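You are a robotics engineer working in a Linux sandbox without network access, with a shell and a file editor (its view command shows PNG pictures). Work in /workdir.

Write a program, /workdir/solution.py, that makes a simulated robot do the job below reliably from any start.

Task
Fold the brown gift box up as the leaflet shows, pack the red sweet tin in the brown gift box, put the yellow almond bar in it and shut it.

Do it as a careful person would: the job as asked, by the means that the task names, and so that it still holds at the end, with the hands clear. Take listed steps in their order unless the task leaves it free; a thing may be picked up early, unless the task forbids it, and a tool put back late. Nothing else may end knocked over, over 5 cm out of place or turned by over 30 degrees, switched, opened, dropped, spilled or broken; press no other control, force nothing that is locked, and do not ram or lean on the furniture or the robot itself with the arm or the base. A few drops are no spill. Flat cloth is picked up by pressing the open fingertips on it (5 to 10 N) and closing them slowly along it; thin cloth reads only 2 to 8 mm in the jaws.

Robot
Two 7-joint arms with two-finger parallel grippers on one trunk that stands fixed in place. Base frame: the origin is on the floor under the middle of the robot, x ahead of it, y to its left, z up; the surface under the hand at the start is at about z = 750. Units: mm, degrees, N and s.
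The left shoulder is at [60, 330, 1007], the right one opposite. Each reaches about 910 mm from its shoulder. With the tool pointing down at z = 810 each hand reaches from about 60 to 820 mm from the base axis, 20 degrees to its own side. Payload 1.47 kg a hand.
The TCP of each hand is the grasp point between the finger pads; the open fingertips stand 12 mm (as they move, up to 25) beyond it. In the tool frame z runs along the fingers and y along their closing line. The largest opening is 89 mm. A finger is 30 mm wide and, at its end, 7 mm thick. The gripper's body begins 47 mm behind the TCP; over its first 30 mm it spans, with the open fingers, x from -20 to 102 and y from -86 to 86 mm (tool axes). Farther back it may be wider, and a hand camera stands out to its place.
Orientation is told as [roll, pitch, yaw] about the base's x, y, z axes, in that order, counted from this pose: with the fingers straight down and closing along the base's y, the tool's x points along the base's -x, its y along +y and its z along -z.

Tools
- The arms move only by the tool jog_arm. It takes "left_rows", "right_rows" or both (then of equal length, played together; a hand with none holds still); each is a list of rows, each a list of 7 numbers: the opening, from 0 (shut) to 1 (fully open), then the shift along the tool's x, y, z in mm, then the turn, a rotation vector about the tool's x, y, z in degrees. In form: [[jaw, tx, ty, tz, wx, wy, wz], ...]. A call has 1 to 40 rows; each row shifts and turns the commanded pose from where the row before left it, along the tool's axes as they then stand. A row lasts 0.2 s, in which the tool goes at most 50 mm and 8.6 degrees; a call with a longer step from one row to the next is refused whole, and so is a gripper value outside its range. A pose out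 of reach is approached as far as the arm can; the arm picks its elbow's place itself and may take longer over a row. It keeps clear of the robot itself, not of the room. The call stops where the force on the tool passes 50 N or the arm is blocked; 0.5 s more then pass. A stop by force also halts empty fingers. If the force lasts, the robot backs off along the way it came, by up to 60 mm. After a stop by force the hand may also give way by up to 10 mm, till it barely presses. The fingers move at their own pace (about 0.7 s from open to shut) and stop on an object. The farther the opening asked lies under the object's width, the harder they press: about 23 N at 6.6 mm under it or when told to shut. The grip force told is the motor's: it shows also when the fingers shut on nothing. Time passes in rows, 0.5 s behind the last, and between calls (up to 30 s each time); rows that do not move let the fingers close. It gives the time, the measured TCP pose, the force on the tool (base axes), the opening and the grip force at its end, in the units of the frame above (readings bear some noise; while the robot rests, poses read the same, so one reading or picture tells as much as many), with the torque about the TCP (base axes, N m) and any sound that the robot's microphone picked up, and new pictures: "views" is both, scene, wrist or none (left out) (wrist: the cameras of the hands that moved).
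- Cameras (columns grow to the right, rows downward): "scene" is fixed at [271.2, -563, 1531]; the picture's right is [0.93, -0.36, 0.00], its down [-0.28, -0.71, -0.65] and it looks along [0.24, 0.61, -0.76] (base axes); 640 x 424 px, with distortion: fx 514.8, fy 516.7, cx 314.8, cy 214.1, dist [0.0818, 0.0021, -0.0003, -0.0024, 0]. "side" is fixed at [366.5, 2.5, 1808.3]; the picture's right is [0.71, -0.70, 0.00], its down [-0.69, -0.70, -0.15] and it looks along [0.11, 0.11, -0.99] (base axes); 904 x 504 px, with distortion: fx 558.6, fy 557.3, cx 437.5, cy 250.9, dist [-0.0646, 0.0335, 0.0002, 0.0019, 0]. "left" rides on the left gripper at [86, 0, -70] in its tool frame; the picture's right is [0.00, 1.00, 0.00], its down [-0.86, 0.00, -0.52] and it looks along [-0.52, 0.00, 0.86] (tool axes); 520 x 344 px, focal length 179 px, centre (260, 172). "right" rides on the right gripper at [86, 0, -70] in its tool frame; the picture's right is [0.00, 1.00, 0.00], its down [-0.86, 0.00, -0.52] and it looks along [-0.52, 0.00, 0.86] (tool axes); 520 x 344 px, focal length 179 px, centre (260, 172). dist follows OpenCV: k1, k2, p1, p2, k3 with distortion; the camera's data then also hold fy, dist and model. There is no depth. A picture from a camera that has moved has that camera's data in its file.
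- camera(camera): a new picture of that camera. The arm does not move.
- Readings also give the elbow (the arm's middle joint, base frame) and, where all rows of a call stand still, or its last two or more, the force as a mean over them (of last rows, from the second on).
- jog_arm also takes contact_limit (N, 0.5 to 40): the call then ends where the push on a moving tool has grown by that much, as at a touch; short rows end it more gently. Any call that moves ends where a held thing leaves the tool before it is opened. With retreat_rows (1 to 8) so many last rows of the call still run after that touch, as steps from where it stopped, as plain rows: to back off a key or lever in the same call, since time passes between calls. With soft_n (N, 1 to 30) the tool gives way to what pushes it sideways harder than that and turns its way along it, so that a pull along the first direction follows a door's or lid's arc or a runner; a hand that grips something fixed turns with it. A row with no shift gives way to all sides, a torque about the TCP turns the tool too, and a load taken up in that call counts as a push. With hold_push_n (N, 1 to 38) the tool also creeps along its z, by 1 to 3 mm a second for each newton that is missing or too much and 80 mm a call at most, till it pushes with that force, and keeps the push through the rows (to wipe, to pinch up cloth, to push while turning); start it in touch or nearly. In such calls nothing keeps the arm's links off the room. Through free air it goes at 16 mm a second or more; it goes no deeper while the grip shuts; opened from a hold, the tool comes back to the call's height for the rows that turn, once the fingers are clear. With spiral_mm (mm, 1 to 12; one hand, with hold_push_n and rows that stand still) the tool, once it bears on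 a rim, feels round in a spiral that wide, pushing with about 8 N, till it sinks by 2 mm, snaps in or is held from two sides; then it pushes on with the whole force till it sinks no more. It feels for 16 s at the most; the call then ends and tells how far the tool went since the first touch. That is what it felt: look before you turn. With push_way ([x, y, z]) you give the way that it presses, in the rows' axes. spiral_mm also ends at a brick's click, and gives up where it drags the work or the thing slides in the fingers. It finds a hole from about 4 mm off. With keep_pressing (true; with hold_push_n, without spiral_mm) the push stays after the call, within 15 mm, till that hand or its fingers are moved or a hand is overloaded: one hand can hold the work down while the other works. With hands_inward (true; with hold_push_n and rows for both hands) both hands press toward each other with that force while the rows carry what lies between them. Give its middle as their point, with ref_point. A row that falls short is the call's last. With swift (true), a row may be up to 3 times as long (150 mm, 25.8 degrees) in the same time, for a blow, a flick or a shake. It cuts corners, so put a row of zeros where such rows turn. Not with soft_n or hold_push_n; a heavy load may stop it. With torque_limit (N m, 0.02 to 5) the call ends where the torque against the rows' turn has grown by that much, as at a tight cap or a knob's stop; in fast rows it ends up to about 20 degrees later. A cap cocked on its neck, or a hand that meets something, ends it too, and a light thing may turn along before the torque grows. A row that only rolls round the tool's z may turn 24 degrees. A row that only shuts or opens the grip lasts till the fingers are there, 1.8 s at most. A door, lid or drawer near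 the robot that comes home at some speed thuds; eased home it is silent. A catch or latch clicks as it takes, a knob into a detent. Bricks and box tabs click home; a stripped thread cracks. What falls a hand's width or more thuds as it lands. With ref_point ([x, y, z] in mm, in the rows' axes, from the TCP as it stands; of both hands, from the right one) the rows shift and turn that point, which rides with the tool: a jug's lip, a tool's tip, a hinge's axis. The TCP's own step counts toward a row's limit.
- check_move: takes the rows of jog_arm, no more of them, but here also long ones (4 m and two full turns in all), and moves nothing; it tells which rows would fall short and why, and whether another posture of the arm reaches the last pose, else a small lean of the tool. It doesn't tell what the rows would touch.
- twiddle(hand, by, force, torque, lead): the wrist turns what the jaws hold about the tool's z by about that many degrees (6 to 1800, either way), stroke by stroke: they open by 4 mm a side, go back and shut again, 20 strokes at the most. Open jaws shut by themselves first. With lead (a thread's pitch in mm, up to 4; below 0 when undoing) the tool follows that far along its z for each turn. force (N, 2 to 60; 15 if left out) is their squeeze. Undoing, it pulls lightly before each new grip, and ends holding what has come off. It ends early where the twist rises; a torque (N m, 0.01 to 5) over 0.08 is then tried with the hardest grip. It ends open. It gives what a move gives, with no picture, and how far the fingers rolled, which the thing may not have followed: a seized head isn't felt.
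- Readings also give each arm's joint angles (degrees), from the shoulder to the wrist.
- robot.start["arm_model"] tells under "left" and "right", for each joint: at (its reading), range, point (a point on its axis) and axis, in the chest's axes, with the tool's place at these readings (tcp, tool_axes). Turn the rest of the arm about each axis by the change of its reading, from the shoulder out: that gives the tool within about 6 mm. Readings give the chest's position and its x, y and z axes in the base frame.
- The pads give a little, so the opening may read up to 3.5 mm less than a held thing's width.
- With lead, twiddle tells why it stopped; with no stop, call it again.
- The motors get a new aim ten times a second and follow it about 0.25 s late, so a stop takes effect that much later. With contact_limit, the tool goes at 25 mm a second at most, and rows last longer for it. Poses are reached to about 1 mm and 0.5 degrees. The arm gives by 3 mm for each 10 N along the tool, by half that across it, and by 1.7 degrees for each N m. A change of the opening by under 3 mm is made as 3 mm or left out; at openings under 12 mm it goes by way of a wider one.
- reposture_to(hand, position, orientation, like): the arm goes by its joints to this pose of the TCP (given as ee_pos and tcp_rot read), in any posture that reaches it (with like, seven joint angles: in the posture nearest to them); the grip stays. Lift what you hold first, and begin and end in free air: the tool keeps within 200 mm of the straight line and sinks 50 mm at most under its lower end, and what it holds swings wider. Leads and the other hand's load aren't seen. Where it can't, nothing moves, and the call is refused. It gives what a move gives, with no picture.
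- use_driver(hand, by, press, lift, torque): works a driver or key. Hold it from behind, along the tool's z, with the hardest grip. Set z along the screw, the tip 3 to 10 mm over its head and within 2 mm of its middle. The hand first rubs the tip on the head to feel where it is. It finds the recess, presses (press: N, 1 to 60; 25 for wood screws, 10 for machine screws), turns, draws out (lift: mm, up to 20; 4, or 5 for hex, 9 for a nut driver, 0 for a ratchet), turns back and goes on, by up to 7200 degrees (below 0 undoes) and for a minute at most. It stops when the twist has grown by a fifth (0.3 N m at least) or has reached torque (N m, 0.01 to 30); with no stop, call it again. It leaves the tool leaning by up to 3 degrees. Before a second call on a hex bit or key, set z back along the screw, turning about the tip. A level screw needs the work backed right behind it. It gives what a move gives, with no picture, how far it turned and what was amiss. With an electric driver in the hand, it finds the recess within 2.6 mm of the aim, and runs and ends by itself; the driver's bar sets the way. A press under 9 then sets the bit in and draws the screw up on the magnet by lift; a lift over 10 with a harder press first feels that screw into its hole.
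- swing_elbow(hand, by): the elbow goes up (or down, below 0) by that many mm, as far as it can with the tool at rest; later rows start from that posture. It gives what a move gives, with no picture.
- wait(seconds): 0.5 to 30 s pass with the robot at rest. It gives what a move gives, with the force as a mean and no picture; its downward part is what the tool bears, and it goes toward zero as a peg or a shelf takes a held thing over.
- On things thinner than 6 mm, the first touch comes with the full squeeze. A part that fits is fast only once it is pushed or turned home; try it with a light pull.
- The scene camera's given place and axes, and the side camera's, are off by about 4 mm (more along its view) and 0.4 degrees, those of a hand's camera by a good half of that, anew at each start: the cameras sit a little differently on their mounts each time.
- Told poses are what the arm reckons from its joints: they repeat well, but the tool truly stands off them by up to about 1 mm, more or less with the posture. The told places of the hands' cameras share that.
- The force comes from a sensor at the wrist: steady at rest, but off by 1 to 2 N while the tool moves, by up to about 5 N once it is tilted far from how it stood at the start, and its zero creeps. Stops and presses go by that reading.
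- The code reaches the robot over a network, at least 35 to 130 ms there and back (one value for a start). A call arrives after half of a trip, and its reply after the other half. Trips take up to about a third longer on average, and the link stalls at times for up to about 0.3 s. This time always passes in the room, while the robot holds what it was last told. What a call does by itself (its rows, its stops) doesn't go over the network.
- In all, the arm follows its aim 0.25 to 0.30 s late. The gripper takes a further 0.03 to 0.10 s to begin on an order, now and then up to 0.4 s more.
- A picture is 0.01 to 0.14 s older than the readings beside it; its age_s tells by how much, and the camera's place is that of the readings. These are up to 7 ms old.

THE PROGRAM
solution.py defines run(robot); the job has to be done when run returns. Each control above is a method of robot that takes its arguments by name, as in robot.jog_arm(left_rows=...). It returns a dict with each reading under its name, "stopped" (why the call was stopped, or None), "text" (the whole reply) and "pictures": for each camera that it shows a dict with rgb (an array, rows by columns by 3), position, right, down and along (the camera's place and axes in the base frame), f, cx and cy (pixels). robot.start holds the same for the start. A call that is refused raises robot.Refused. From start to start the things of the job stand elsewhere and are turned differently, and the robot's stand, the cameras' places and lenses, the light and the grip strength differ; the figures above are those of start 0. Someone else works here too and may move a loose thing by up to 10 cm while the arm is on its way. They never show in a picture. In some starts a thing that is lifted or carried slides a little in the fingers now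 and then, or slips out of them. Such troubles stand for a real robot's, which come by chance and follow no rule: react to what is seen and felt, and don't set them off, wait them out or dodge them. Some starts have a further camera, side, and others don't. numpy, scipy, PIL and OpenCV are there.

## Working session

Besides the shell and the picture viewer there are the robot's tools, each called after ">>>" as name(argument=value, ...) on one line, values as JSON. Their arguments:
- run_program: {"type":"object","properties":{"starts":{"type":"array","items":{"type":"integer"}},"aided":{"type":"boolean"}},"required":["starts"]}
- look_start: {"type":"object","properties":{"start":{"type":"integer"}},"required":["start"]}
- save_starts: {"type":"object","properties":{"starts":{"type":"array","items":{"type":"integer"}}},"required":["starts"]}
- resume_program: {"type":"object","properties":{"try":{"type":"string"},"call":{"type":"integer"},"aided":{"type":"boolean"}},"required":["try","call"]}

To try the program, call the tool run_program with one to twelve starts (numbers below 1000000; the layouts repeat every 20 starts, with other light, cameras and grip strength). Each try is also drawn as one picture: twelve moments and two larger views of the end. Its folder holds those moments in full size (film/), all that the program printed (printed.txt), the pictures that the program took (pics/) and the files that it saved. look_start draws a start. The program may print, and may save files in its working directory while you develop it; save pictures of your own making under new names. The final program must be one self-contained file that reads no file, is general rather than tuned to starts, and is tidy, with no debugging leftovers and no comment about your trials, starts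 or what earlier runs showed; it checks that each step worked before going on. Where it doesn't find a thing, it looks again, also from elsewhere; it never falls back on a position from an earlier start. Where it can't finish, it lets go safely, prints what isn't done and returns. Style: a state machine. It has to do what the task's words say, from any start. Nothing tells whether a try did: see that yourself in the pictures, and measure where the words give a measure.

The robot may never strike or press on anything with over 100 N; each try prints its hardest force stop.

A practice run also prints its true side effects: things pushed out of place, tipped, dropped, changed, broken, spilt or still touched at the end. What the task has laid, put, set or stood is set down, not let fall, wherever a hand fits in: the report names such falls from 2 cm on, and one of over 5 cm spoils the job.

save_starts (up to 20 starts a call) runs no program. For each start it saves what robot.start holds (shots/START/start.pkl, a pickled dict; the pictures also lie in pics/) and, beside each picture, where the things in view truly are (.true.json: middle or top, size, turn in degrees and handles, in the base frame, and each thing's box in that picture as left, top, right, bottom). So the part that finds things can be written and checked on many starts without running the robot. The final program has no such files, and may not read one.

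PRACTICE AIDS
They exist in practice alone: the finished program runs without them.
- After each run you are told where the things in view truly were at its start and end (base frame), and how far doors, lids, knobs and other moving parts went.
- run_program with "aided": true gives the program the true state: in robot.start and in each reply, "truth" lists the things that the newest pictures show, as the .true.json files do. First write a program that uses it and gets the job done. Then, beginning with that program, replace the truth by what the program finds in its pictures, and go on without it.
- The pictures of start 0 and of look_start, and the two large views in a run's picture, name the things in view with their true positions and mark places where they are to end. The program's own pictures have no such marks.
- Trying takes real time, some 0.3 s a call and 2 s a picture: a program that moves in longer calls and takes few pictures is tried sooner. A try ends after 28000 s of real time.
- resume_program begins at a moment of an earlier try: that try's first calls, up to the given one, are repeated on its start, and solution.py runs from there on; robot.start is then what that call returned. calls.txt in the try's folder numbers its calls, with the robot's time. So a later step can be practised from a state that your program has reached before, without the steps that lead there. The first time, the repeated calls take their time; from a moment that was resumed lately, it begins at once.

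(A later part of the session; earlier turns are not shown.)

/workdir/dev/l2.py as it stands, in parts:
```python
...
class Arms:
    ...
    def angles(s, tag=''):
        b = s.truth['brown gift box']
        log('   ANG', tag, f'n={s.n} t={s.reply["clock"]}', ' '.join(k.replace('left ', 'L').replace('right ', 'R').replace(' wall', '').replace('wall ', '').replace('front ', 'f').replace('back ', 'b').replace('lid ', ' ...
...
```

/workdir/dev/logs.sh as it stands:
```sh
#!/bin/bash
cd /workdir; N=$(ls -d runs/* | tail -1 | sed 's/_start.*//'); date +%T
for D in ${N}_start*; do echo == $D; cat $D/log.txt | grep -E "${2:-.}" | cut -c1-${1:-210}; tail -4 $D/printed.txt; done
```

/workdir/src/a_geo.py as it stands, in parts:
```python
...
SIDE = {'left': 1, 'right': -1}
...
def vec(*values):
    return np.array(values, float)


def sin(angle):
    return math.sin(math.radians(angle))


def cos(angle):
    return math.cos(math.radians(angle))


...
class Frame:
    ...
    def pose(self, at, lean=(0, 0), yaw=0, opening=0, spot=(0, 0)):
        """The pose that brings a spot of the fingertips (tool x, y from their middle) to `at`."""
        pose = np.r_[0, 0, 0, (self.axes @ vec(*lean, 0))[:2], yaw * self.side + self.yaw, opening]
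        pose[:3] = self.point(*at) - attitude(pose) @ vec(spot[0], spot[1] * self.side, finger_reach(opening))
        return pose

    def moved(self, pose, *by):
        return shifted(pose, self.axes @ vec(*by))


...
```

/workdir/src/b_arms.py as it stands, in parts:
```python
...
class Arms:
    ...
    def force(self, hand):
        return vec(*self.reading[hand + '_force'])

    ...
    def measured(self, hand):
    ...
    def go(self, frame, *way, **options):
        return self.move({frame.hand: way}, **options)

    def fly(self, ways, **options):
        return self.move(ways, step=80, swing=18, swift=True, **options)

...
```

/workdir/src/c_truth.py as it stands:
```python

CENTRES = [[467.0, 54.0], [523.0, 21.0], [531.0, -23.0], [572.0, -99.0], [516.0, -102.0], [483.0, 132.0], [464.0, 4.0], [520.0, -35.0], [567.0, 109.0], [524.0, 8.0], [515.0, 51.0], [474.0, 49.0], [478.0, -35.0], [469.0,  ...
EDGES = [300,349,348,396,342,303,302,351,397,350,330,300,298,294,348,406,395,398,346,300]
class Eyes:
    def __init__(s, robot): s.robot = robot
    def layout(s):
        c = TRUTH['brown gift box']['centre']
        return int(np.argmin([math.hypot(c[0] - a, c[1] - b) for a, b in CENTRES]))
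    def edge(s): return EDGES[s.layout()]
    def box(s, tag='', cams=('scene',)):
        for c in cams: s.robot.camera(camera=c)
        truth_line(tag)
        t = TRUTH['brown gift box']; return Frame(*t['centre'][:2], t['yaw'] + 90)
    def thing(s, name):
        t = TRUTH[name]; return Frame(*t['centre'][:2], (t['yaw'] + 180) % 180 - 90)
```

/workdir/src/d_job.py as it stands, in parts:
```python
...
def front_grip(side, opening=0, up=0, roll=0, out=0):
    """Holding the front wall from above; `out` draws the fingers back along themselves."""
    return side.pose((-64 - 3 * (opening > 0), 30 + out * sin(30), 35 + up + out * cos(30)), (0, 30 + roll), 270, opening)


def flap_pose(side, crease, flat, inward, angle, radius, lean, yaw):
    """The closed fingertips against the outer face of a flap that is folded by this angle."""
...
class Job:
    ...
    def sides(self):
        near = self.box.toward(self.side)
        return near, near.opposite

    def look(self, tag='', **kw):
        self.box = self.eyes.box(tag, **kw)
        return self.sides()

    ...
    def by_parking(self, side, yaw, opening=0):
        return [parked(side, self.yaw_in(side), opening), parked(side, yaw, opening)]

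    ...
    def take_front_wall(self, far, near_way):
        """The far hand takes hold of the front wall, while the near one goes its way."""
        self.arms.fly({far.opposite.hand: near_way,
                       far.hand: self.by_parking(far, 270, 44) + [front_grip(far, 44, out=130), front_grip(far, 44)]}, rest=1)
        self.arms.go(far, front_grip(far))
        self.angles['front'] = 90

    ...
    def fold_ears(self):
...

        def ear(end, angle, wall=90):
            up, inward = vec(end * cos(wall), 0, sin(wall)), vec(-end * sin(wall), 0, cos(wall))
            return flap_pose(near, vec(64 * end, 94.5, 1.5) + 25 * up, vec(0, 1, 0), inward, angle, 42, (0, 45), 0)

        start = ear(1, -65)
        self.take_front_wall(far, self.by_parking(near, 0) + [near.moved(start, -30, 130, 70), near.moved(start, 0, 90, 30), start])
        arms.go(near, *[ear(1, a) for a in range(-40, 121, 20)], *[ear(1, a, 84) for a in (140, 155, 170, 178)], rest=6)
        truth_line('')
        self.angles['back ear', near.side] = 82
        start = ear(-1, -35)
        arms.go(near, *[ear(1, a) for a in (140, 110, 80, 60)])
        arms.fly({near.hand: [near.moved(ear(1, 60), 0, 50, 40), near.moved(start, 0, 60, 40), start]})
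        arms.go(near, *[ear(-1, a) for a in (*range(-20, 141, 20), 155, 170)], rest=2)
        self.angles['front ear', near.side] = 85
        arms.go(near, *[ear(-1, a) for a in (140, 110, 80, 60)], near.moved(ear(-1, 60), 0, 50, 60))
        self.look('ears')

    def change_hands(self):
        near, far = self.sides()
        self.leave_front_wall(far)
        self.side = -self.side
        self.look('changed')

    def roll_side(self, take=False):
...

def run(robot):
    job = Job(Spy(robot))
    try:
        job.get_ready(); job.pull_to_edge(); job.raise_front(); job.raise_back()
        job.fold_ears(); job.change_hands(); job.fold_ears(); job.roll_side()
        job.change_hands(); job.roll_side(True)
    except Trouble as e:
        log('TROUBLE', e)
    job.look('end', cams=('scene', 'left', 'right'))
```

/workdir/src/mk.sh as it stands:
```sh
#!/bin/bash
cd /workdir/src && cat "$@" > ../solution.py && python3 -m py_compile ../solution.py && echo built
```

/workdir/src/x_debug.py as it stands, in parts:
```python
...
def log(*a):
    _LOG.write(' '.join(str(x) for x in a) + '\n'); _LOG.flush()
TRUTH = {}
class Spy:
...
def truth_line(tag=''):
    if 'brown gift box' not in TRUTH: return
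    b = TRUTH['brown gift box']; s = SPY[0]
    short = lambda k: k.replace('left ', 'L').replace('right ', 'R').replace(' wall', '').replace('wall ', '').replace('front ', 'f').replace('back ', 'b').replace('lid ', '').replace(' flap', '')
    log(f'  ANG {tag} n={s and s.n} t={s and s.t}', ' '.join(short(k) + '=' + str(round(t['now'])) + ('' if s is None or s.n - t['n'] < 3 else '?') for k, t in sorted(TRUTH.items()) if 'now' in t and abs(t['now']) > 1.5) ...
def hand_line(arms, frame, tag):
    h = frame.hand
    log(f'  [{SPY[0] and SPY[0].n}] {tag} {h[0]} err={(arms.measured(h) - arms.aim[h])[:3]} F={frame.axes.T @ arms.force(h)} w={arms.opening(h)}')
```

>>> run_program(starts=[12,8], aided=true)

```text
start 12: the program ran to its end; ended at 139 s after 90 calls; force stops 0; side effects: gift box right dust is still touched; picture: runs/025_start12/film.png
truly, at the start (base frame, mm): brown gift box middle [478.0, -35.0, 751.0], turned -97.0 degrees; red sweet tin middle [501.0, 258.0, 760.0], turned -86.0 degrees; brown gift box inside top [482.0, -36.0, 753.0], turned -97.0 degrees; yellow almond bar middle [500.0, -360.0, 759.0], turned -90.0 degrees; brown gift box right wall top middle [458.0, -199.0, 751.0], turned to 0.0 degrees (shut 90.0, open 0.0); brown gift box right outer wall middle [462.0, -164.0, 751.0], turned to 0.0 degrees (shut 90.0, open 0.0); brown gift box right inner wall middle [454.0, -233.0, 751.0], turned to 0.0 degrees (shut 90.0, open 0.0); brown gift box right front ear middle [370.0, -147.0, 751.0], turned to -0.0 degrees (shut 90.0, open 0.0); brown gift box right back ear middle [557.0, -169.0, 751.0], turned to 0.0 degrees (shut 90.0, open 0.0); brown gift box left front ear middle [398.0, 99.0, 751.0],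 turned to -0.0 degrees (shut 90.0, open 0.0); brown gift box front wall middle [383.0, -24.0, 751.0], turned to 0.0 degrees (shut 90.0, open 0.0); brown gift box left wall top middle [497.0, 129.0, 751.0], turned to 0.0 degrees (shut 90.0, open 0.0); brown gift box left outer wall middle [493.0, 94.0, 751.0], turned to 0.0 degrees (shut 90.0, open 0.0); brown gift box left inner wall middle [501.0, 163.0, 751.0], turned to 0.0 degrees (shut 90.0, open 0.0); brown gift box back wall middle [573.0, -46.0, 751.0], turned to -0.0 degrees (shut 90.0, open 0.0); brown gift box right lid wing middle [654.0, -167.0, 751.0], turned to 0.0 degrees (shut 90.0, open 0.0)
truly, at the end (base frame, mm): brown gift box middle [193.0, -83.0, 853.0], turned -92.0 degrees; red sweet tin middle [501.0, 258.0, 760.0], turned -86.0 degrees; brown gift box inside top [195.0, -84.0, 856.0], turned -92.0 degrees; yellow almond bar middle [500.0, -360.0, 759.0], turned -90.0 degrees; brown gift box right back ear middle [258.0, -213.0, 897.0], turned to -34.5 degrees (shut 90.0, open 0.0); brown gift box right lid wing middle [243.0, -220.0, 993.0], turned to 0.2 degrees (shut 90.0, open 0.0); brown gift box left inner wall middle [200.0, 113.0, 885.0], turned to 0.0 degrees (shut 90.0, open 0.0); brown gift box right outer wall middle [187.0, -211.0, 832.0], turned to 0.4 degrees (shut 90.0, open 0.0); brown gift box right wall top middle [186.0, -246.0, 826.0], turned to -0.2 degrees (shut 90.0, open 0.0); brown gift box right inner wall middle [184.0, -279.0, 821.0], turned to 0.3 degrees (shut 90.0, open 0.0); brown gift box left wall top middle [199.0, 80.0, 880.0], turned to -0.0 degrees (shut 90.0, open 0.0); brown gift box back wall middle [246.0, -96.0, 918.0], turned to 58.5 degrees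 (shut 90.0, open 0.0); brown gift box lid middle [248.0, -111.0, 1010.0], turned to -2.7 degrees (shut 90.0, open 0.0); brown gift box right front ear middle [108.0, -199.0, 815.0], turned to -2.2 degrees (shut 90.0, open 0.0); brown gift box left outer wall middle [198.0, 45.0, 874.0], turned to 0.0 degrees (shut 90.0, open 0.0); brown gift box left front ear middle [118.0, 45.0, 855.0], turned to -2.5 degrees (shut 90.0, open 0.0)
truly, parts that move: brown gift box right wall top turns from 90 (shut) to 0 (open) degrees: 0 at the start, -0.3 to 0 on the way, -0.2 at the end; brown gift box right outer wall turns from 90 (shut) to 0 (open) degrees: 0 at the start, -0.1 to 2.2 on the way, 0.4 at the end; brown gift box right inner wall turns from 90 (shut) to 0 (open) degrees: 0 at the start, 0 to 0.4 on the way, 0.3 at the end; brown gift box right front ear turns from 90 (shut) to 0 (open) degrees: -0 at the start, -17.9 to 2.4 on the way, -2.2 at the end; brown gift box right back ear turns from 90 (shut) to 0 (open) degrees: 0 at the start, -75.9 to 0 on the way, -34.5 at the end; brown gift box left front ear turns from 90 (shut) to 0 (open) degrees: -0 at the start, -17.9 to -0 on the way, -2.5 at the end; brown gift box front wall turns from 90 (shut) to 0 (open) degrees: 0 at the start, 0 to 143.2 on the way, 66.9 at the end; brown gift box left wall top turns from 90 (shut) to 0 (open) degrees: 0 at the start, 0 to 0 on the way, -0 at the end

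start 8: the program ran to its end; ended at 95 s after 58 calls; force stops 0; side effects: none; picture: runs/025_start8/film.png
truly, at the start (base frame, mm): brown gift box middle [567.0, 109.0, 751.0], turned -93.0 degrees; red sweet tin middle [599.0, 398.0, 760.0], turned -89.0 degrees; brown gift box inside top [571.0, 109.0, 753.0], turned -93.0 degrees; yellow almond bar middle [596.0, -207.0, 759.0], turned -94.0 degrees; brown gift box right wall top middle [558.0, -56.0, 751.0], turned to 0.0 degrees (shut 90.0, open 0.0); brown gift box right inner wall middle [556.0, -90.0, 751.0], turned to 0.0 degrees (shut 90.0, open 0.0); brown gift box right front ear middle [466.0, -9.0, 751.0], turned to -0.0 degrees (shut 90.0, open 0.0); brown gift box right outer wall middle [560.0, -21.0, 751.0], turned to 0.0 degrees (shut 90.0, open 0.0); brown gift box left front ear middle [480.0, 237.0, 751.0], turned to -0.0 degrees (shut 90.0, open 0.0); brown gift box right back ear middle [654.0, -20.0, 751.0], turned to 0.0 degrees (shut 90.0, open 0.0); brown gift box front wall middle [472.0, 114.0, 751.0], turned to 0.0 degrees (shut 90.0, open 0.0); brown gift box left outer wall middle [574.0, 239.0, 751.0], turned to 0.0 degrees (shut 90.0, open 0.0); brown gift box left wall top middle [576.0, 273.0, 751.0], turned to 0.0 degrees (shut 90.0, open 0.0); brown gift box left inner wall middle [578.0, 308.0, 751.0], turned to 0.0 degrees (shut 90.0, open 0.0); brown gift box back wall middle [663.0, 104.0, 751.0], turned to -0.0 degrees (shut 90.0, open 0.0); brown gift box right lid wing middle [751.0, -12.0, 751.0], turned to 0.0 degrees (shut 90.0, open 0.0)
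truly, at the end (base frame, mm): brown gift box middle [450.0, 191.0, 752.0], turned -115.0 degrees; red sweet tin middle [611.0, 428.0, 760.0], turned -99.0 degrees; brown gift box inside top [454.0, 189.0, 753.0], turned -115.0 degrees; yellow almond bar middle [596.0, -207.0, 759.0], turned -94.0 degrees; brown gift box left inner wall middle [533.0, 372.0, 751.0], turned to 0.2 degrees (shut 90.0, open 0.0); brown gift box left lid wing middle [565.0, 260.0, 878.0], turned to 0.3 degrees (shut 90.0, open 0.0); brown gift box left wall top middle [519.0, 341.0, 752.0], turned to -0.3 degrees (shut 90.0, open 0.0); brown gift box right inner wall middle [367.0, 10.0, 752.0], turned to 0.0 degrees (shut 90.0, open 0.0); brown gift box right lid wing middle [469.0, 61.0, 878.0], turned to 11.4 degrees (shut 90.0, open 0.0); brown gift box left back ear middle [575.0, 264.0, 780.0], turned to -34.4 degrees (shut 90.0, open 0.0); brown gift box left outer wall middle [504.0, 309.0, 752.0], turned to 0.0 degrees (shut 90.0, open 0.0); brown gift box left front ear middle [428.0, 337.0, 777.0], turned to -1.8 degrees (shut 90.0, open 0.0); brown gift box right wall top middle [381.0, 41.0, 752.0], turned to -0.0 degrees (shut 90.0, open 0.0); brown gift box right front ear middle [325.0, 113.0, 776.0], turned to -2.1 degrees (shut 90.0, open 0.0); brown gift box right outer wall middle [396.0, 73.0, 752.0], turned to 0.0 degrees (shut 90.0, open 0.0); brown gift box right back ear middle [476.0, 49.0, 780.0], turned to -34.5 degrees (shut 90.0, open 0.0)
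truly, parts that move: brown gift box right wall top turns from 90 (shut) to 0 (open) degrees: 0 at the start, -0.1 to 0 on the way, -0 at the end; brown gift box right inner wall turns from 90 (shut) to 0 (open) degrees: 0 at the start, 0 to 0 on the way, 0 at the end; brown gift box right front ear turns from 90 (shut) to 0 (open) degrees: -0 at the start, -15 to -0 on the way, -2.1 at the end; brown gift box right outer wall turns from 90 (shut) to 0 (open) degrees: 0 at the start, -0.1 to 0.3 on the way, 0 at the end; brown gift box left front ear turns from 90 (shut) to 0 (open) degrees: -0 at the start, -15 to -0 on the way, -1.8 at the end; brown gift box right back ear turns from 90 (shut) to 0 (open) degrees: 0 at the start, -73.5 to 0.1 on the way, -34.5 at the end; brown gift box front wall turns from 90 (shut) to 0 (open) degrees: 0 at the start, 0 to 142.3 on the way, 57.7 at the end; brown gift box left outer wall turns from 90 (shut) to 0 (open) degrees: 0 at the start, 0 to 1.6 on the way, 0 at the end
```

```bash
cd /workdir; dev/logs.sh 230
```

```text
22:25:58
== runs/025_start12
  ANG start n=None t=None  [478, -35, 751] -7.0 0
  ANG pushed n=6 t=8.2  [389, -34, 752] 0.0 0
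  [11] front l err=[-0.7 -1.6  1.7] F=[-6.  1.  5.] w=0.0
   bear 147.8 r=53
  [15] t=25.6 row 2 (right hand): the held thing left the tool; the comma 
  ANG front done n=17 t=26.5 front=77 Lfear=-5 Rfear=-5 [393, -33, 752] -2.0 0
  ANG half back n=32 t=49.3 back=37 front=77? Lfear=-5? Lwing=10 Rfear=-5 [391, -38, 752] -2.0 0
   bear 145.2 r=53
   bear 148.7 r=53
   bear 151.5 r=52
   bear 155.7 r=52
   bear 160.6 r=52
  ANG back done n=43 t=66.6 back=93 front=62? Lbear=-36 Lfear=-5? Lwing=8 Rbear=-36 Rfear=-5 [390, -38, 752] -2.0 0
  ANG  n=46 t=78.1 back=88 front=61 Lbear=-36 Lfear=-5 Lwing=10 Rbear=-36 Rfear=-5 [347, -68, 751] 14.0 0
  ANG ears n=51 t=87.2 back=87 front=61 Lbear=-36 Lfear=-5 Lwing=11 Rbear=-36 Rfear=-5? [341, -115, 751] 16.0 0
  ANG changed n=54 t=90.4 back=86 front=60 Lbear=-36 Lfear=-5? Lwing=11 Rbear=-36 Rfear=-5 [333, -122, 751] 17.0 0
  ANG  n=57 t=103.2 back=84 front=61 Lbear=-36 Lfear=-5 Lwing=11 Rbear=-27 Rfear=-5 [288, -74, 752] 0.0 0
  ANG ears n=62 t=111.2 back=80 front=63 Lbear=-36 Lfear=-5? Lwing=11 Rbear=-27 Rfear=-2 [254, -23, 740] -4.0 15
  ANG flap down n=68 t=119.6 back=80 front=66 Lbear=-36 Lfear=-5 Lwing=11 Rbear=-27 Rfear=-2 [257, -25, 734] -1.0 22
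  ANG over n=72 t=126.5 back=80 front=68 Lbear=-36? Lfear=-2 Lwing=11 Rbear=-27 Rfear=-2 Rwing=3 [248, -14, 734] 0.0 19
  [73] dip r err=[ 1.5 -0.7  1.4] F=[ 0.1  0.1 -0.1] w=48.4
  ANG dip n=74 t=127.7 back=83 front=73 Lbear=-36 Lwing=11? lid=-2 Rbear=-27 Rwing=2 [236, 3, 733] 0.0 13
  [75] dip r err=[2.6 0.5 7.4] F=[-0.4  2.7 11.9] w=38.1
  ANG dip n=76 t=128.9 back=87 front=75 Lbear=-36 Lwing=11? lid=-9 Rbear=-32 Rwing=2 [236, 14, 732] 0.0 13
  [77] dip r err=[ 2.9  3.  10.6] F=[-1.8  0.9 22.8] w=26.7
  ANG dip n=78 t=130.0 back=90 front=75 Lbear=-36 Lfear=-2 Lwing=11? lid=-13 Rbear=-33 Rwing=2 [236, 14, 733] 0.0 13
  [79] squeeze r err=[ 2.5  2.6 10. ] F=[-1.9  0.5 20.7] w=0.0
  ANG  n=79 t=131.8 back=90 front=75 Lbear=-36 Lfear=-2 Lwing=11? lid=-14 Rbear=-33 [236, 14, 735] 0.0 13
  ANG squeezed n=80 t=131.8 back=90 front=75 Lbear=-36 Lfear=-2 Lwing=11? lid=-14 Rbear=-33 [236, 14, 735] 0.0 13
  ANG rolled n=83 t=134.2 back=53 front=76 Lbear=-36 Lfear=-2 Lwing=11? lid=-4 Rbear=-34 Rfear=-2 [241, 14, 785] -2.0 40
  ANG changed n=86 t=136.8 back=57 front=67 Lbear=-36 Lfear=-2 Lwing=11 lid=-3 Rbear=-34 Rfear=-2 [236, 15, 790] -3.0 34
  [87] t=138.7  ["left hand out of reach, approached as far as the arm can: row 2 (row 2: the arm would meet the robot's body; short by 63.0 mm and 7.0 degrees)"]
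TROUBLE a pose was out of reach
  ANG end n=90 t=138.7 back=58 front=67? Lbear=-36? Lfear=-2 Lwing=11? lid=-3 Rbear=-34 Rfear=-2 [193, -83, 853] -2.0 33
== runs/025_start8
  ANG start n=None t=None  [567, 109, 751] -3.0 0
  ANG pushed n=6 t=8.7  [487, 109, 752] 0.0 0
  [11] front r err=[-1.9  1.6  2.8] F=[-4.4  0.7  4.9] w=0.0
   bear 147.3 r=53
  [15] t=25.3 row 2 (left hand): the held thing left the tool; the comman 
  ANG front done n=17 t=26.1 front=74 Lfear=-2 Rfear=-2 [493, 108, 752] 1.0 0
  ANG half back n=32 t=48.4 back=36 front=74? Lfear=-2 Rfear=-2? Rwing=11 [490, 112, 752] 2.0 0
   bear 145.2 r=54
   bear 148.8 r=53
   bear 151.1 r=53
   bear 155.0 r=53
   bear 160.5 r=53
  ANG back done n=43 t=66.0 back=92 front=62? Lbear=-35 Lfear=-2 Rbear=-35 Rfear=-2? Rwing=8 [489, 112, 752] 1.0 0
  ANG  n=46 t=78.1 back=85 front=58 Lbear=-34 Lfear=-2 Rbear=-30 Rfear=-2 Rwing=10 [458, 133, 751] -24.0 0
  ANG ears n=51 t=85.9 back=85 front=59 Lbear=-34 Lfear=-2 Rbear=-34 Rfear=-2 Rwing=11 [460, 184, 751] -22.0 0
  ANG changed n=54 t=89.0 back=84 front=58 Lbear=-34 Lfear=-2 Rbear=-34 Rfear=-2 Rwing=11 [450, 191, 752] -25.0 0
  [55] t=94.9  ['left hand out of reach, approached as far as the arm can: row 20 (row 20: joint 7 at its end (1 is at the shoulder); short by 20.0 mm and 5.0 degrees)']
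TROUBLE a pose was out of reach
  ANG end n=58 t=94.9 back=84? front=58? Lbear=-34 Lfear=-2 Rbear=-34 Rfear=-2 Rwing=11 [450, 191, 752] -25.0 0
```

View /workdir/runs/025_start12/film.png

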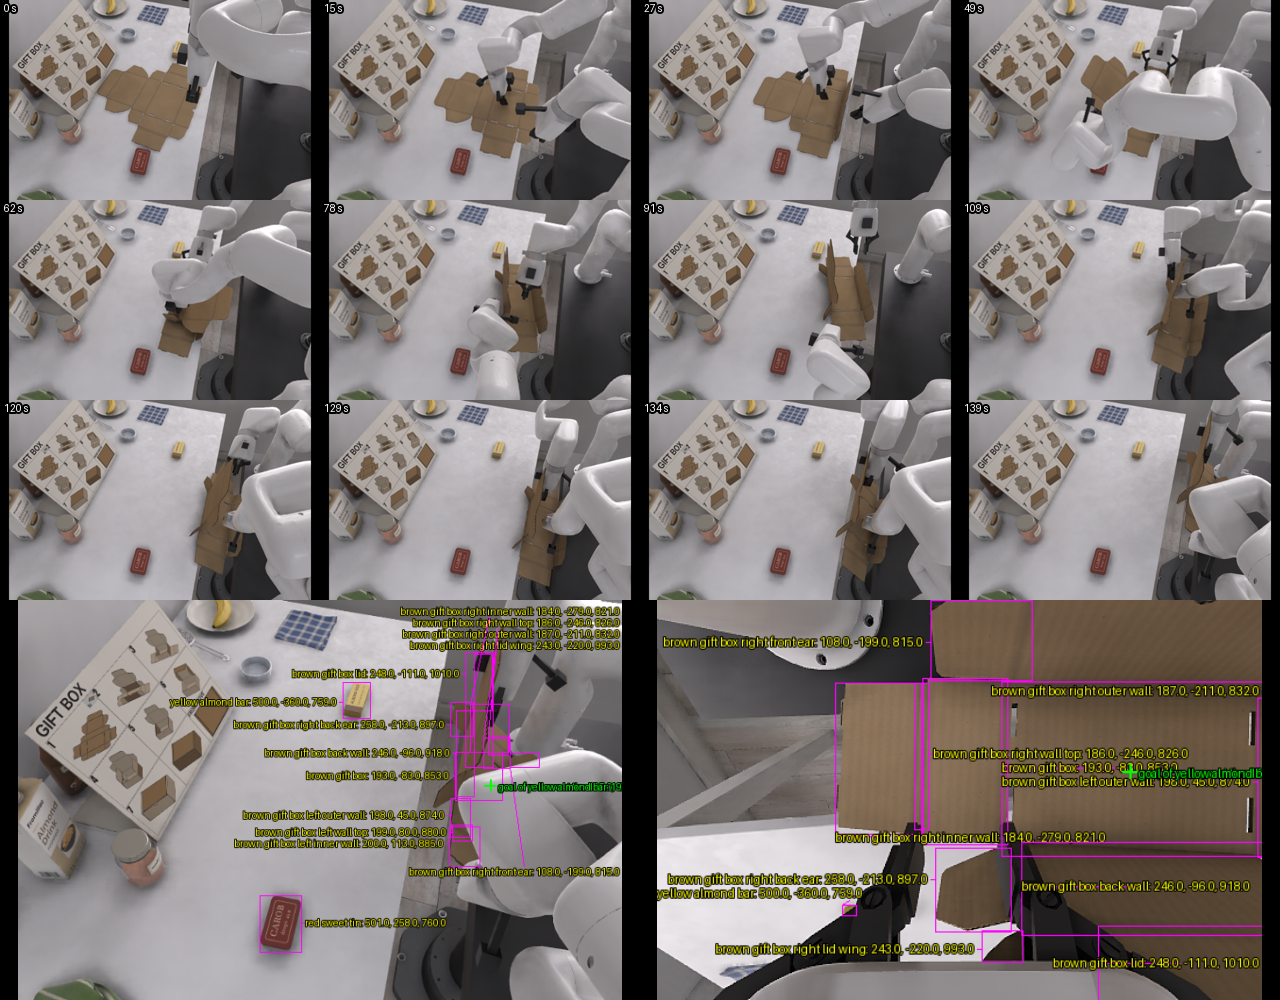

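```bash
cd /workdir/src && python3 - <<'E'
import re
s=open('d_job.py').read()
s=s.replace("""    return side.pose((-64 - 3 * (opening > 0), 30 + out * sin(30), 35 + up + out * cos(30)), (0, 30 + roll), 270, opening)""",
"""    return side.pose((-64 - opening / 6, 30 + out * sin(30), 35 + up + out * cos(30)), (0, 30 + roll), 270, opening)""")
s=s.replace("""self.by_parking(far, 270, 44) + [front_grip(far, 44, out=130), front_grip(far, 44)]}, rest=1)
        self.arms.go(far, front_grip(far))
""","""self.by_parking(far, 270, 70) + [front_grip(far, 70, out=130), front_grip(far, 70)]}, rest=1)
        self.arms.go(far, front_grip(far, 35), front_grip(far), rest=3)
        hand_line(self.arms, far, 'grip')
""")
a=s.index("        def ear(end, angle, wall=90):"); b=s.index("    def change_hands")
s=s[:a]+'''        def ear(end, angle, wall=90):
            up, inward = vec(end * cos(wall), 0, sin(wall)), vec(-end * sin(wall), 0, cos(wall))
            lean = np.interp(angle * end, (40, 130), (0, -22)), 45
            return flap_pose(near, vec(64 * end, 94.5, 1.5) + 25 * up, vec(0, 1, 0), inward, angle, 42, lean, 0)

        start = ear(-1, -35)
        self.take_front_wall(far, self.by_parking(near, 0) + [near.moved(start, 0, 90, 70), start])
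        near, far = self.look('held')
        arms.go(near, *[ear(-1, a) for a in (*range(-20, 141, 20), 155, 170)], rest=2)
        self.angles['front ear', near.side] = 85
        truth_line()
        start = ear(1, -65)
        arms.go(near, *[ear(-1, a) for a in (140, 110, 80, 60)])
        arms.fly({near.hand: [near.moved(ear(-1, 60), 0, 70, 40), near.moved(start, -30, 110, 50), near.moved(start, 0, 80, 25), start]})
        arms.go(near, *[ear(1, a) for a in range(-40, 121, 20)], *[ear(1, a, 86) for a in (140, 155, 168, 176)], rest=5)
        truth_line()
        self.angles['back ear', near.side] = 82
        arms.go(near, *[ear(1, a) for a in (140, 110, 80, 60)], near.moved(ear(1, 60), 0, 60, 60))
        self.look('ears')

'''+s[b:]
a=s.index("def run(robot):")
s=s[:a]
open('d_job.py','w').write(s)
open('r_run.py','w').write('''
STAGES = ['get_ready', 'pull_to_edge', 'raise_front', 'raise_back', 'fold_ears', 'change_hands', 'fold_ears', 'roll_side', 'change_hands', 'roll_side(True)']
FIRST, LAST = 0, 99
def run(robot):
    job = Job(Spy(robot))
    if FIRST:
        job.side = RESUME_SIDE
        for h, (yaw, opening) in RESUME.items():
            job.arms.aim[h][5] = yaw * SIDE[h]; job.arms.aim[h][6] = opening; job.arms.aim[h] = job.arms.measured(h)
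        job.look('resumed', cams=('scene', 'left', 'right'))
    try:
        for k, stage in enumerate(STAGES):
            if FIRST <= k <= LAST:
                log('--', k, stage); eval('job.' + stage + ('' if '(' in stage else '()'))
    except Trouble as e:
        log('TROUBLE', e)
    job.look('end', cams=('scene', 'left', 'right'))
''')
open('dv.sh','w').write('''#!/bin/bash
# dv.sh [python overrides]: aided dev build
cd /workdir/src && cat a_geo.py b_arms.py x_debug.py c_truth.py d_job.py r_run.py > ../solution.py && echo "$1" >> ../solution.py && python3 -m py_compile ../solution.py && echo built
''')
E
chmod +x dv.sh; ./dv.sh; python3 mock.py 12 4 'fold_ears' | cut -c1-250 | head -12; python3 mock.py all 8
```

```text
built
12 fold_ears:467 (5) r.fing~front:-4@2
12 fold_ears:486 (13) l.body~front ear+:-7@11 l.fing~front ear+:-4@4 l.link~front:4@11
12 fold_ears:490 (4) l.fing~front ear+:-4@1
12 fold_ears:492 (18) l.cam~front ear+:-5@13 l.fing~front ear+:-4@9 l.fing~back ear+:-4@5 l.cam~front:-3@13 l.link~front ear+:-2@11 l.link~wing+:1@6 l.body~wing+:1@6 l.fing~back:3@13 l.bbox~wing+:3@13 l.fing~floor:4@9
12 fold_ears:495 (7) l.fing~back ear+:-4@1 l.fing~front ear+:-4@2 l.link~front ear+:-1@1 l.body~wing+:1@4
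12 fold_ears:465F (23) l.fing~front:3@22
12 fold_ears:467 (5) l.fing~front:-4@2
12 fold_ears:486 (13) r.body~front ear-:-7@11 r.fing~front ear-:-4@4 r.link~front:4@11
12 fold_ears:490 (4) r.fing~front ear-:-4@1
12 fold_ears:492 (18) r.cam~front ear-:-5@13 r.fing~front ear-:-4@9 r.fing~back ear-:-4@5 r.cam~front:-3@13 r.link~front ear-:-2@11 r.link~wing-:1@6 r.body~wing-:1@6 r.fing~back:3@13 r.bbox~wing-:3@13 r.fing~floor:4@9
12 fold_ears:495 (7) r.fing~back ear-:-4@1 r.fing~front ear-:-4@2 r.link~front ear-:-1@1 r.body~wing-:1@4
time 145 []
time 145 []
```

```bash
cd /workdir/src && python3 - <<'E'
s=open('d_job.py').read()
s=s.replace("""            lean = np.interp(angle * end, (40, 130), (0, -22)), 45
            return flap_pose(near, vec(64 * end, 94.5, 1.5) + 25 * up, vec(0, 1, 0), inward, angle, 42, lean, 0)""",
"""            late = np.interp(angle * end, (40, 130), (0, 1))
            return flap_pose(near, vec(64 * end, 94.5, 1.5) + EZ * up, vec(0, 1, 0), inward, angle, 42, (-EX * late, EY), EW * late)""")
open('d_job.py','w').write(s)
E
for p in "EX=18;EY=45;EW=15;EZ=27" "EX=22;EY=42;EW=20;EZ=27" "EX=16;EY=40;EW=0;EZ=27" "EX=24;EY=36;EW=25;EZ=27"; do echo $p; ./dv.sh "$p" >/dev/null; python3 mock.py 12 5 'fold_ears:49[25]' | cut -c1-250 | head -2; done
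```

```text
EX=18;EY=45;EW=15;EZ=27
12 fold_ears:492 (18) l.fing~back ear+:-4@4 l.fing~front ear+:-4@10 l.bbox~wing+:-4@13 l.body~wing+:0@7 l.link~front ear+:1@12 l.link~wing+:1@6 l.cam~front:2@13 l.fing~back:4@13 l.cam~front ear+:4@13
12 fold_ears:495 (8) l.fing~back ear+:-4@3 l.fing~front ear+:-4@1 l.body~wing+:0@5 l.link~front ear+:1@1 l.link~wing+:5@6
EX=22;EY=42;EW=20;EZ=27
12 fold_ears:492 (22) l.fing~back ear+:-4@5 l.fing~front ear+:-4@14 l.link~front ear+:-3@16 l.link~wing+:-2@6 l.body~wing+:-2@8 l.body~front ear+:1@17 l.cam~front:1@16 l.bbox~wing+:2@17 l.fing~back:4@17
12 fold_ears:495 (10) l.fing~back ear+:-4@1 l.fing~front ear+:-4@2 l.link~front ear+:-3@1 l.body~wing+:-2@7
EX=16;EY=40;EW=0;EZ=27
12 fold_ears:492 (18) l.bbox~wing+:-6@13 l.fing~back ear+:-4@5 l.fing~front ear+:-4@9 l.body~wing+:-4@2 l.link~wing+:-1@3 l.fing~back:2@13 l.body~back ear+:3@13 l.cam~front:4@13
12 fold_ears:495 (7) l.fing~back ear+:-4@1 l.fing~front ear+:-4@2 l.body~wing+:-3@4
EX=24;EY=36;EW=25;EZ=27
12 fold_ears:492 (22) l.body~wing+:-7@7 l.link~wing+:-5@5 l.link~front ear+:-5@15 l.fing~back ear+:-4@4 l.fing~front ear+:-4@15
12 fold_ears:495 (11) l.link~front ear+:-5@1 l.fing~back ear+:-4@3 l.fing~front ear+:-4@2 l.body~wing+:-4@8 l.link~wing+:5@9
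```

```bash
cd /workdir/src && python3 - <<'E'
s=open('d_job.py').read()
s=s.replace("late = np.interp(angle * end, (40, 130), (0, 1))","late = np.interp(angle * end, (80, 150), (0, 1))")
s=s.replace("+ EZ * up, vec(0, 1, 0), inward, angle, 42, (-EX * late, EY), EW * late)","+ 26 * up, vec(0, 1, 0), inward, angle, 40, (-18 * late, 45), 13 * late)")
open('d_job.py','w').write(s)
E
./dv.sh; python3 mock.py 12 5 'fold_ears:49[25]' | cut -c1-250 | head -2; ./dv.sh "FIRST=4;LAST=7;RESUME_SIDE=1;RESUME={'left':(90,0),'right':(90,88.8)}"; tail -5 ../runs/025_start12/calls.txt | cut -c1-150; sed -n 40,46p ../runs/025_start12/calls.txt | cut -c1-120
```

```text
built
12 fold_ears:492 (21) l.fing~back ear+:-4@5 l.bbox~wing+:-4@16 l.fing~front ear+:-4@12 l.body~wing+:-3@7 l.link~wing+:-0@6 l.cam~front:2@16 l.link~front ear+:2@14 l.fing~back:3@16 l.cam~front ear+:3@16
12 fold_ears:495 (9) l.fing~back ear+:-4@1 l.body~wing+:-3@6 l.fing~front ear+:-3@1 l.link~wing+:-0@6 l.link~front ear+:4@1
built
86 136.9 s camera
87 138.7 s jog_arm
88 138.8 s camera
89 138.9 s camera
90 139.0 s camera
40 63.5 s jog_arm
41 65.5 s jog_arm
42 66.6 s jog_arm
43 66.7 s camera
44 71.4 s jog_arm
45 72.8 s jog_arm
46 78.1 s jog_arm
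```

>>> resume_program(try="025_start12", call=43, aided=true)

```text
start 12: the program ran to its end; ended at 83 s after 13 calls; force stops 1, the hardest at 60 N; side effects: gift box front is still touched; gift box left back ear is still touched; picture: runs/026_start12/film.png
truly, at the start (base frame, mm): brown gift box middle [478.0, -35.0, 751.0], turned -97.0 degrees; red sweet tin middle [501.0, 258.0, 760.0], turned -86.0 degrees; brown gift box inside top [482.0, -36.0, 753.0], turned -97.0 degrees; yellow almond bar middle [500.0, -360.0, 759.0], turned -90.0 degrees; brown gift box right wall top middle [458.0, -199.0, 751.0], turned to 0.0 degrees (shut 90.0, open 0.0); brown gift box right outer wall middle [462.0, -164.0, 751.0], turned to 0.0 degrees (shut 90.0, open 0.0); brown gift box right inner wall middle [454.0, -233.0, 751.0], turned to 0.0 degrees (shut 90.0, open 0.0); brown gift box right front ear middle [370.0, -147.0, 751.0], turned to -0.0 degrees (shut 90.0, open 0.0); brown gift box right back ear middle [557.0, -169.0, 751.0], turned to 0.0 degrees (shut 90.0, open 0.0); brown gift box left front ear middle [398.0, 99.0, 751.0], turned to -0.0 degrees (shut 90.0, open 0.0); brown gift box front wall middle [383.0, -24.0, 751.0], turned to 0.0 degrees (shut 90.0, open 0.0); brown gift box left wall top middle [497.0, 129.0, 751.0], turned to 0.0 degrees (shut 90.0, open 0.0); brown gift box left outer wall middle [493.0, 94.0, 751.0], turned to 0.0 degrees (shut 90.0, open 0.0); brown gift box left inner wall middle [501.0, 163.0, 751.0], turned to 0.0 degrees (shut 90.0, open 0.0); brown gift box back wall middle [573.0, -46.0, 751.0], turned to -0.0 degrees (shut 90.0, open 0.0); brown gift box right lid wing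 middle [654.0, -167.0, 751.0], turned to 0.0 degrees (shut 90.0, open 0.0)
truly, at the end (base frame, mm): brown gift box middle [385.0, -58.0, 752.0], turned -92.0 degrees; red sweet tin middle [501.0, 258.0, 760.0], turned -86.0 degrees; brown gift box inside top [389.0, -58.0, 753.0], turned -92.0 degrees; yellow almond bar middle [500.0, -360.0, 759.0], turned -90.0 degrees; brown gift box front wall middle [321.0, -56.0, 783.0], turned to 90.8 degrees (shut 90.0, open 0.0); brown gift box left back ear middle [459.0, 63.0, 782.0], turned to -11.3 degrees (shut 90.0, open 0.0); brown gift box left lid wing middle [451.0, 50.0, 878.0], turned to 8.5 degrees (shut 90.0, open 0.0); brown gift box right front ear middle [315.0, -180.0, 782.0], turned to -4.6 degrees (shut 90.0, open 0.0); brown gift box left wall top middle [390.0, 107.0, 752.0], turned to -0.0 degrees (shut 90.0, open 0.0); brown gift box left inner wall middle [391.0, 141.0, 752.0], turned to 0.0 degrees (shut 90.0, open 0.0); brown gift box left outer wall middle [389.0, 72.0, 752.0], turned to 0.5 degrees (shut 90.0, open 0.0); brown gift box left front ear middle [353.0, 38.0, 782.0], turned to 89.5 degrees (shut 90.0, open 0.0); brown gift box back wall middle [449.0, -60.0, 783.0], turned to 89.0 degrees (shut 90.0, open 0.0); brown gift box right outer wall middle [381.0, -188.0, 752.0], turned to 0.0 degrees (shut 90.0, open 0.0); brown gift box lid middle [451.0, -60.0, 877.0], turned to 0.0 degrees (shut 90.0, open 0.0); brown gift box right wall top middle [380.0, -223.0, 752.0], turned to -0.3 degrees (shut 90.0, open 0.0)
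truly, parts that move: brown gift box right wall top turns from 90 (shut) to 0 (open) degrees: 0 at the start, -0.3 to 0 on the way, -0.3 at the end; brown gift box right outer wall turns from 90 (shut) to 0 (open) degrees: 0 at the start, 0 to 2.2 on the way, 0 at the end; brown gift box right inner wall turns from 90 (shut) to 0 (open) degrees: 0 at the start, 0 to 0.4 on the way, 0.3 at the end; brown gift box right front ear turns from 90 (shut) to 0 (open) degrees: -0 at the start, -17.9 to -0 on the way, -4.6 at the end; brown gift box right back ear turns from 90 (shut) to 0 (open) degrees: 0 at the start, -75.9 to 0 on the way, -35.5 at the end; brown gift box left front ear turns from 90 (shut) to 0 (open) degrees: -0 at the start, -17.9 to 171.7 on the way, 89.5 at the end; brown gift box front wall turns from 90 (shut) to 0 (open) degrees: 0 at the start, 0 to 143.2 on the way, 90.8 at the end; brown gift box left wall top turns from 90 (shut) to 0 (open) degrees: 0 at the start, 0 to 0 on the way, -0 at the end
```

```bash
cd /workdir; dev/logs.sh 230
```

```text
22:47:33
== runs/026_start12
  ANG resumed n=3 t=66.7 Lbear=-36 Lwing=8 Rbear=-36 Rfear=-5 [390, -38, 752] -2.0 0
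-- 4 fold_ears
  [5] grip r err=[1.9 0.7 3.7] F=[-1.9 -0.6  5.9] w=2.8
  ANG held n=6 t=74.0 back=87 front=90 Lbear=-36? Lfear=-5 Lwing=8? Rbear=-36 Rfear=-5 [391, -56, 752] -2.0 0
  ANG  n=7 t=77.3 back=87 front=90 Lbear=-36 Lfear=172 Lwing=8 Rbear=-36 Rfear=-5 [392, -57, 751] -2.0 0
  [10] t=82.8 row 6 (left hand): the force on the tool passed its limit a 
TROUBLE stopped in row 6 (left hand): the force on the tool passed its limit at 60 N (the readings are from after the stop); the commanded pose is now the measured one
  ANG end n=13 t=82.8 back=89 front=91 Lbear=-11 Lfear=90 Lwing=8 Rbear=-36? Rfear=-5 [385, -58, 752] -2.0 0
```

```bash
cd /workdir; ls runs/026_start12/pics | tail; python3 dev/mont.py 2>&1 | tail -3; cat dev/mont.py
```

```text
058_right.json
058_right.png
062_scene.json
062_scene.png
068_scene.json
068_scene.png
069_left.json
069_left.png
070_right.json
070_right.png
    out, n, sc = sys.argv[1], int(sys.argv[2]), float(sys.argv[3])
                 ~~~~~~~~^^^
IndexError: list index out of range
import sys
from PIL import Image, ImageDraw
out, n, sc = sys.argv[1], int(sys.argv[2]), float(sys.argv[3])
fs = sys.argv[4:]
ims = [Image.open(f).convert('RGB') for f in fs]
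w = int(max(i.width for i in ims) * sc); h = int(max(i.height for i in ims) * sc)
M = Image.new('RGB', (w * n, h * ((len(ims) + n - 1) // n)))
for k, (f, im) in enumerate(zip(fs, ims)):
    im = im.resize((int(im.width * sc), int(im.height * sc)), Image.LANCZOS)
    ImageDraw.Draw(im).text((3, 3), f.split('/')[-1], fill=(255, 0, 0))
    M.paste(im, (k % n * w, k // n * h))
M.save(out)
```

View /workdir/runs/026_start12/film.png

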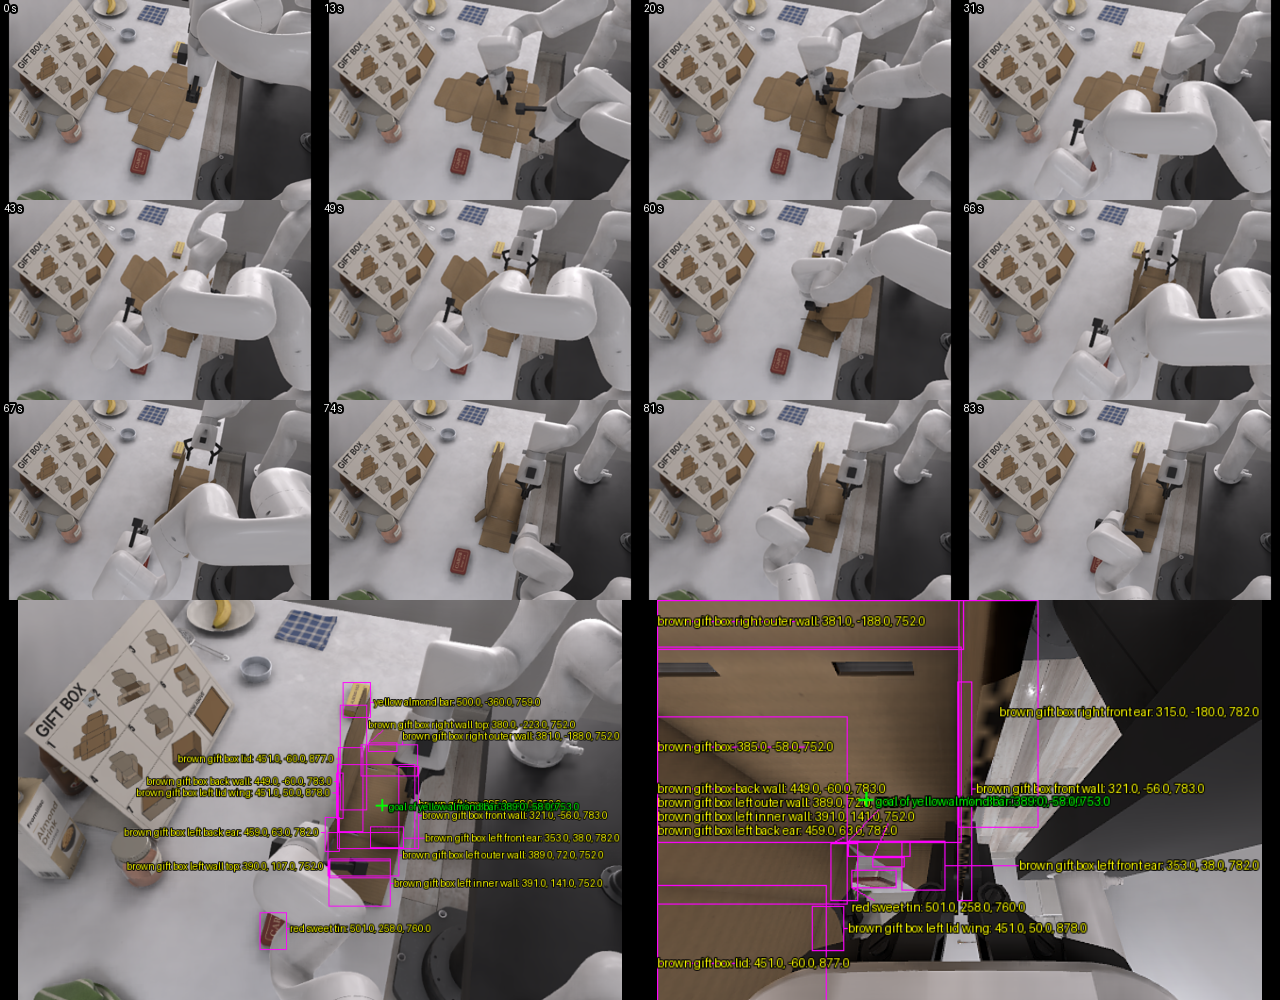

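```bash
cd /workdir; python3 dev/mont.py w/m.png 2 1.3 runs/026_start12/pics/069_left.png runs/026_start12/pics/068_scene.png; cat runs/026_start12/calls.txt | tail -8; grep -n "def ear" -A14 dev/s3.py dev/s5.py 2>/dev/null | head -60; ls dev
```

```text
49 74.1 s camera
50 77.3 s jog_arm
51 78.9 s jog_arm
52 81.0 s jog_arm
53 82.8 s jog_arm
54 82.9 s camera
55 83.0 s camera
56 83.1 s camera
dev/s3.py:4:def ear_pose(B, e, wall, a, r=42, h=22):
dev/s3.py-5-    w, m, y = vec(e * cos(wall), 0, sin(wall)), vec(-e * sin(wall), 0, cos(wall)), vec(0, 1, 0)
dev/s3.py-6-    u, n = sin(a) * m + cos(a) * y, -cos(a) * m + sin(a) * y
dev/s3.py-7-    return B.pose(vec(64 * e, 94.5, 1.5) + h * w + r * u + n * (1.5 + 16 * abs(n[0]) + 5 * abs(n[1])), (0, 45), 0, 0)
dev/s3.py-8-
dev/s3.py:9:def ears(g, B):
dev/s3.py-10-    w, h = B.near, B.far
dev/s3.py-11-    out = lambda p, y, z: shifted(p, B.R @ vec(0, y, z))
dev/s3.py-12-    first = ear_pose(B, 1, 90, -65, h=25)
dev/s3.py-13-    g.both(B, [out(first, 120, 110), out(first, 70, 30), first], [out(pinch(B, jaw=.6, x=-68), -120, 110), out(pinch(B, jaw=.6, x=-68), -30, 52), pinch(B, jaw=.6, x=-68)], still=1)
dev/s3.py-14-    g.go(h, pinch(B))
dev/s3.py-15-    g.go(w, *[ear_pose(B, 1, 92, a) for a in range(-40, 121, 20)], *[ear_pose(B, 1, 86, a) for a in (140, 155, 170, 172, 172, 140, 110, 80, 60)])
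dev/s3.py-16-    first = ear_pose(B, -1, 90, -45)
dev/s3.py-17-    g.fly(**{w: [out(g.aim[w], 50, 60), out(first, 60, 70), out(first, 10, 10), first]})
dev/s3.py-18-    g.go(w, *[ear_pose(B, -1, 90, a) for a in (*range(-20, 141, 20), 155, 170, 170, 170, 140, 110, 80, 60)]); look(g, 'ears')
dev/s3.py-19-    g.fly(**{w: [out(g.aim[w], 60, 70)]})
dev/s3.py-20-    return g.box(B.side)
dev/s3.py-21-
dev/s3.py-22-def let_go(g, B):
dev/s3.py-23-    g.go(B.far, pinch(B, jaw=.5))
cheat.py
e1.py
e10.py
e11.py
e2.py
e3.py
e4.py
e5.py
e6.py
e7.py
e8.py
e9.py
f1.py
f2.py
l2.py
last.sh
lib.py
logs.sh
m1.py
mk.sh
mont.py
rect.py
s1.py
s2.py
s3.py
s4.py
```

View /workdir/w/m.png

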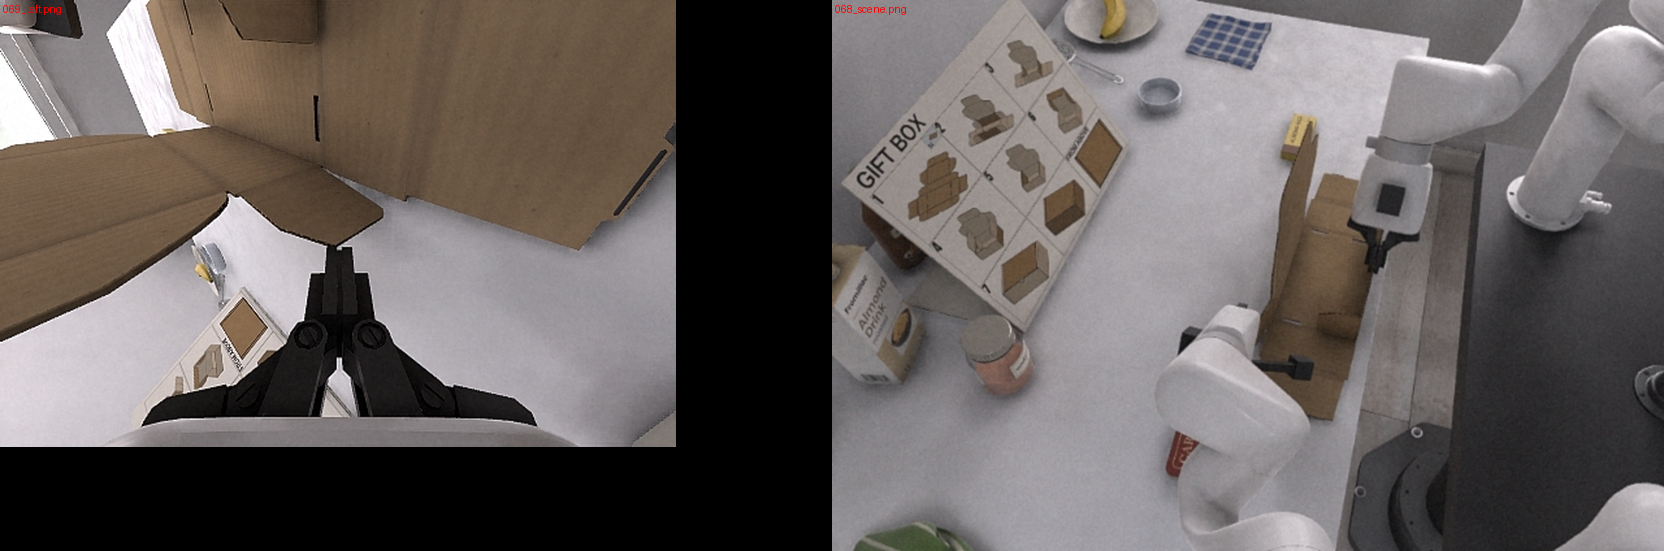

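```bash
cd /workdir/src && cat > t1.py <<'E'
def exp(job):
    arms = job.arms; near, far = job.sides()
    def ear(end, angle, wall=90, r=40, h=26):
        up, inward = vec(end * cos(wall), 0, sin(wall)), vec(-end * sin(wall), 0, cos(wall))
        return flap_pose(near, vec(64 * end, 94.5, 1.5) + h * up, vec(0, 1, 0), inward, angle, r, (0, 45), 0)
    def attempt(tag, dz=0, **kw):
        for a in (-25, -10, 0, 10, 20, 30):
            arms.go(near, near.moved(ear(1, a, **kw), 0, 0, dz)); job.eyes.box(f'{tag} {a}'); hand_line(arms, near, '')
            log('     ', {k[-14:]: (t.get('now'), t['centre']) for k, t in TRUTH.items() if k in ('left back ear', 'left outer wall', 'back wall')})
            if np.linalg.norm(arms.force(near.hand)) > 9:
                arms.go(near, near.moved(ear(1, -30, **kw), 0, 0, dz)); return False
        return True
    if attempt('plain'): return
    arms.go(far, front_grip(far, up=10))
    if attempt('lifted', 8): return
def run(robot):
    job = Job(Spy(robot)); job.side = 1
    for h, (yaw, opening) in {'left': (0, 0), 'right': (270, 0)}.items():
        job.arms.aim[h][5] = yaw * SIDE[h]; job.arms.aim[h][6] = opening; job.arms.aim[h] = job.arms.measured(h)
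    job.look('resumed', cams=('scene', 'left', 'right'))
    log(TRUTH['left back ear']); log(TRUTH['left outer wall']); log(TRUTH['back wall'])
    exp(job)
E
./dv.sh "$(cat t1.py)"
```

```text
built
```

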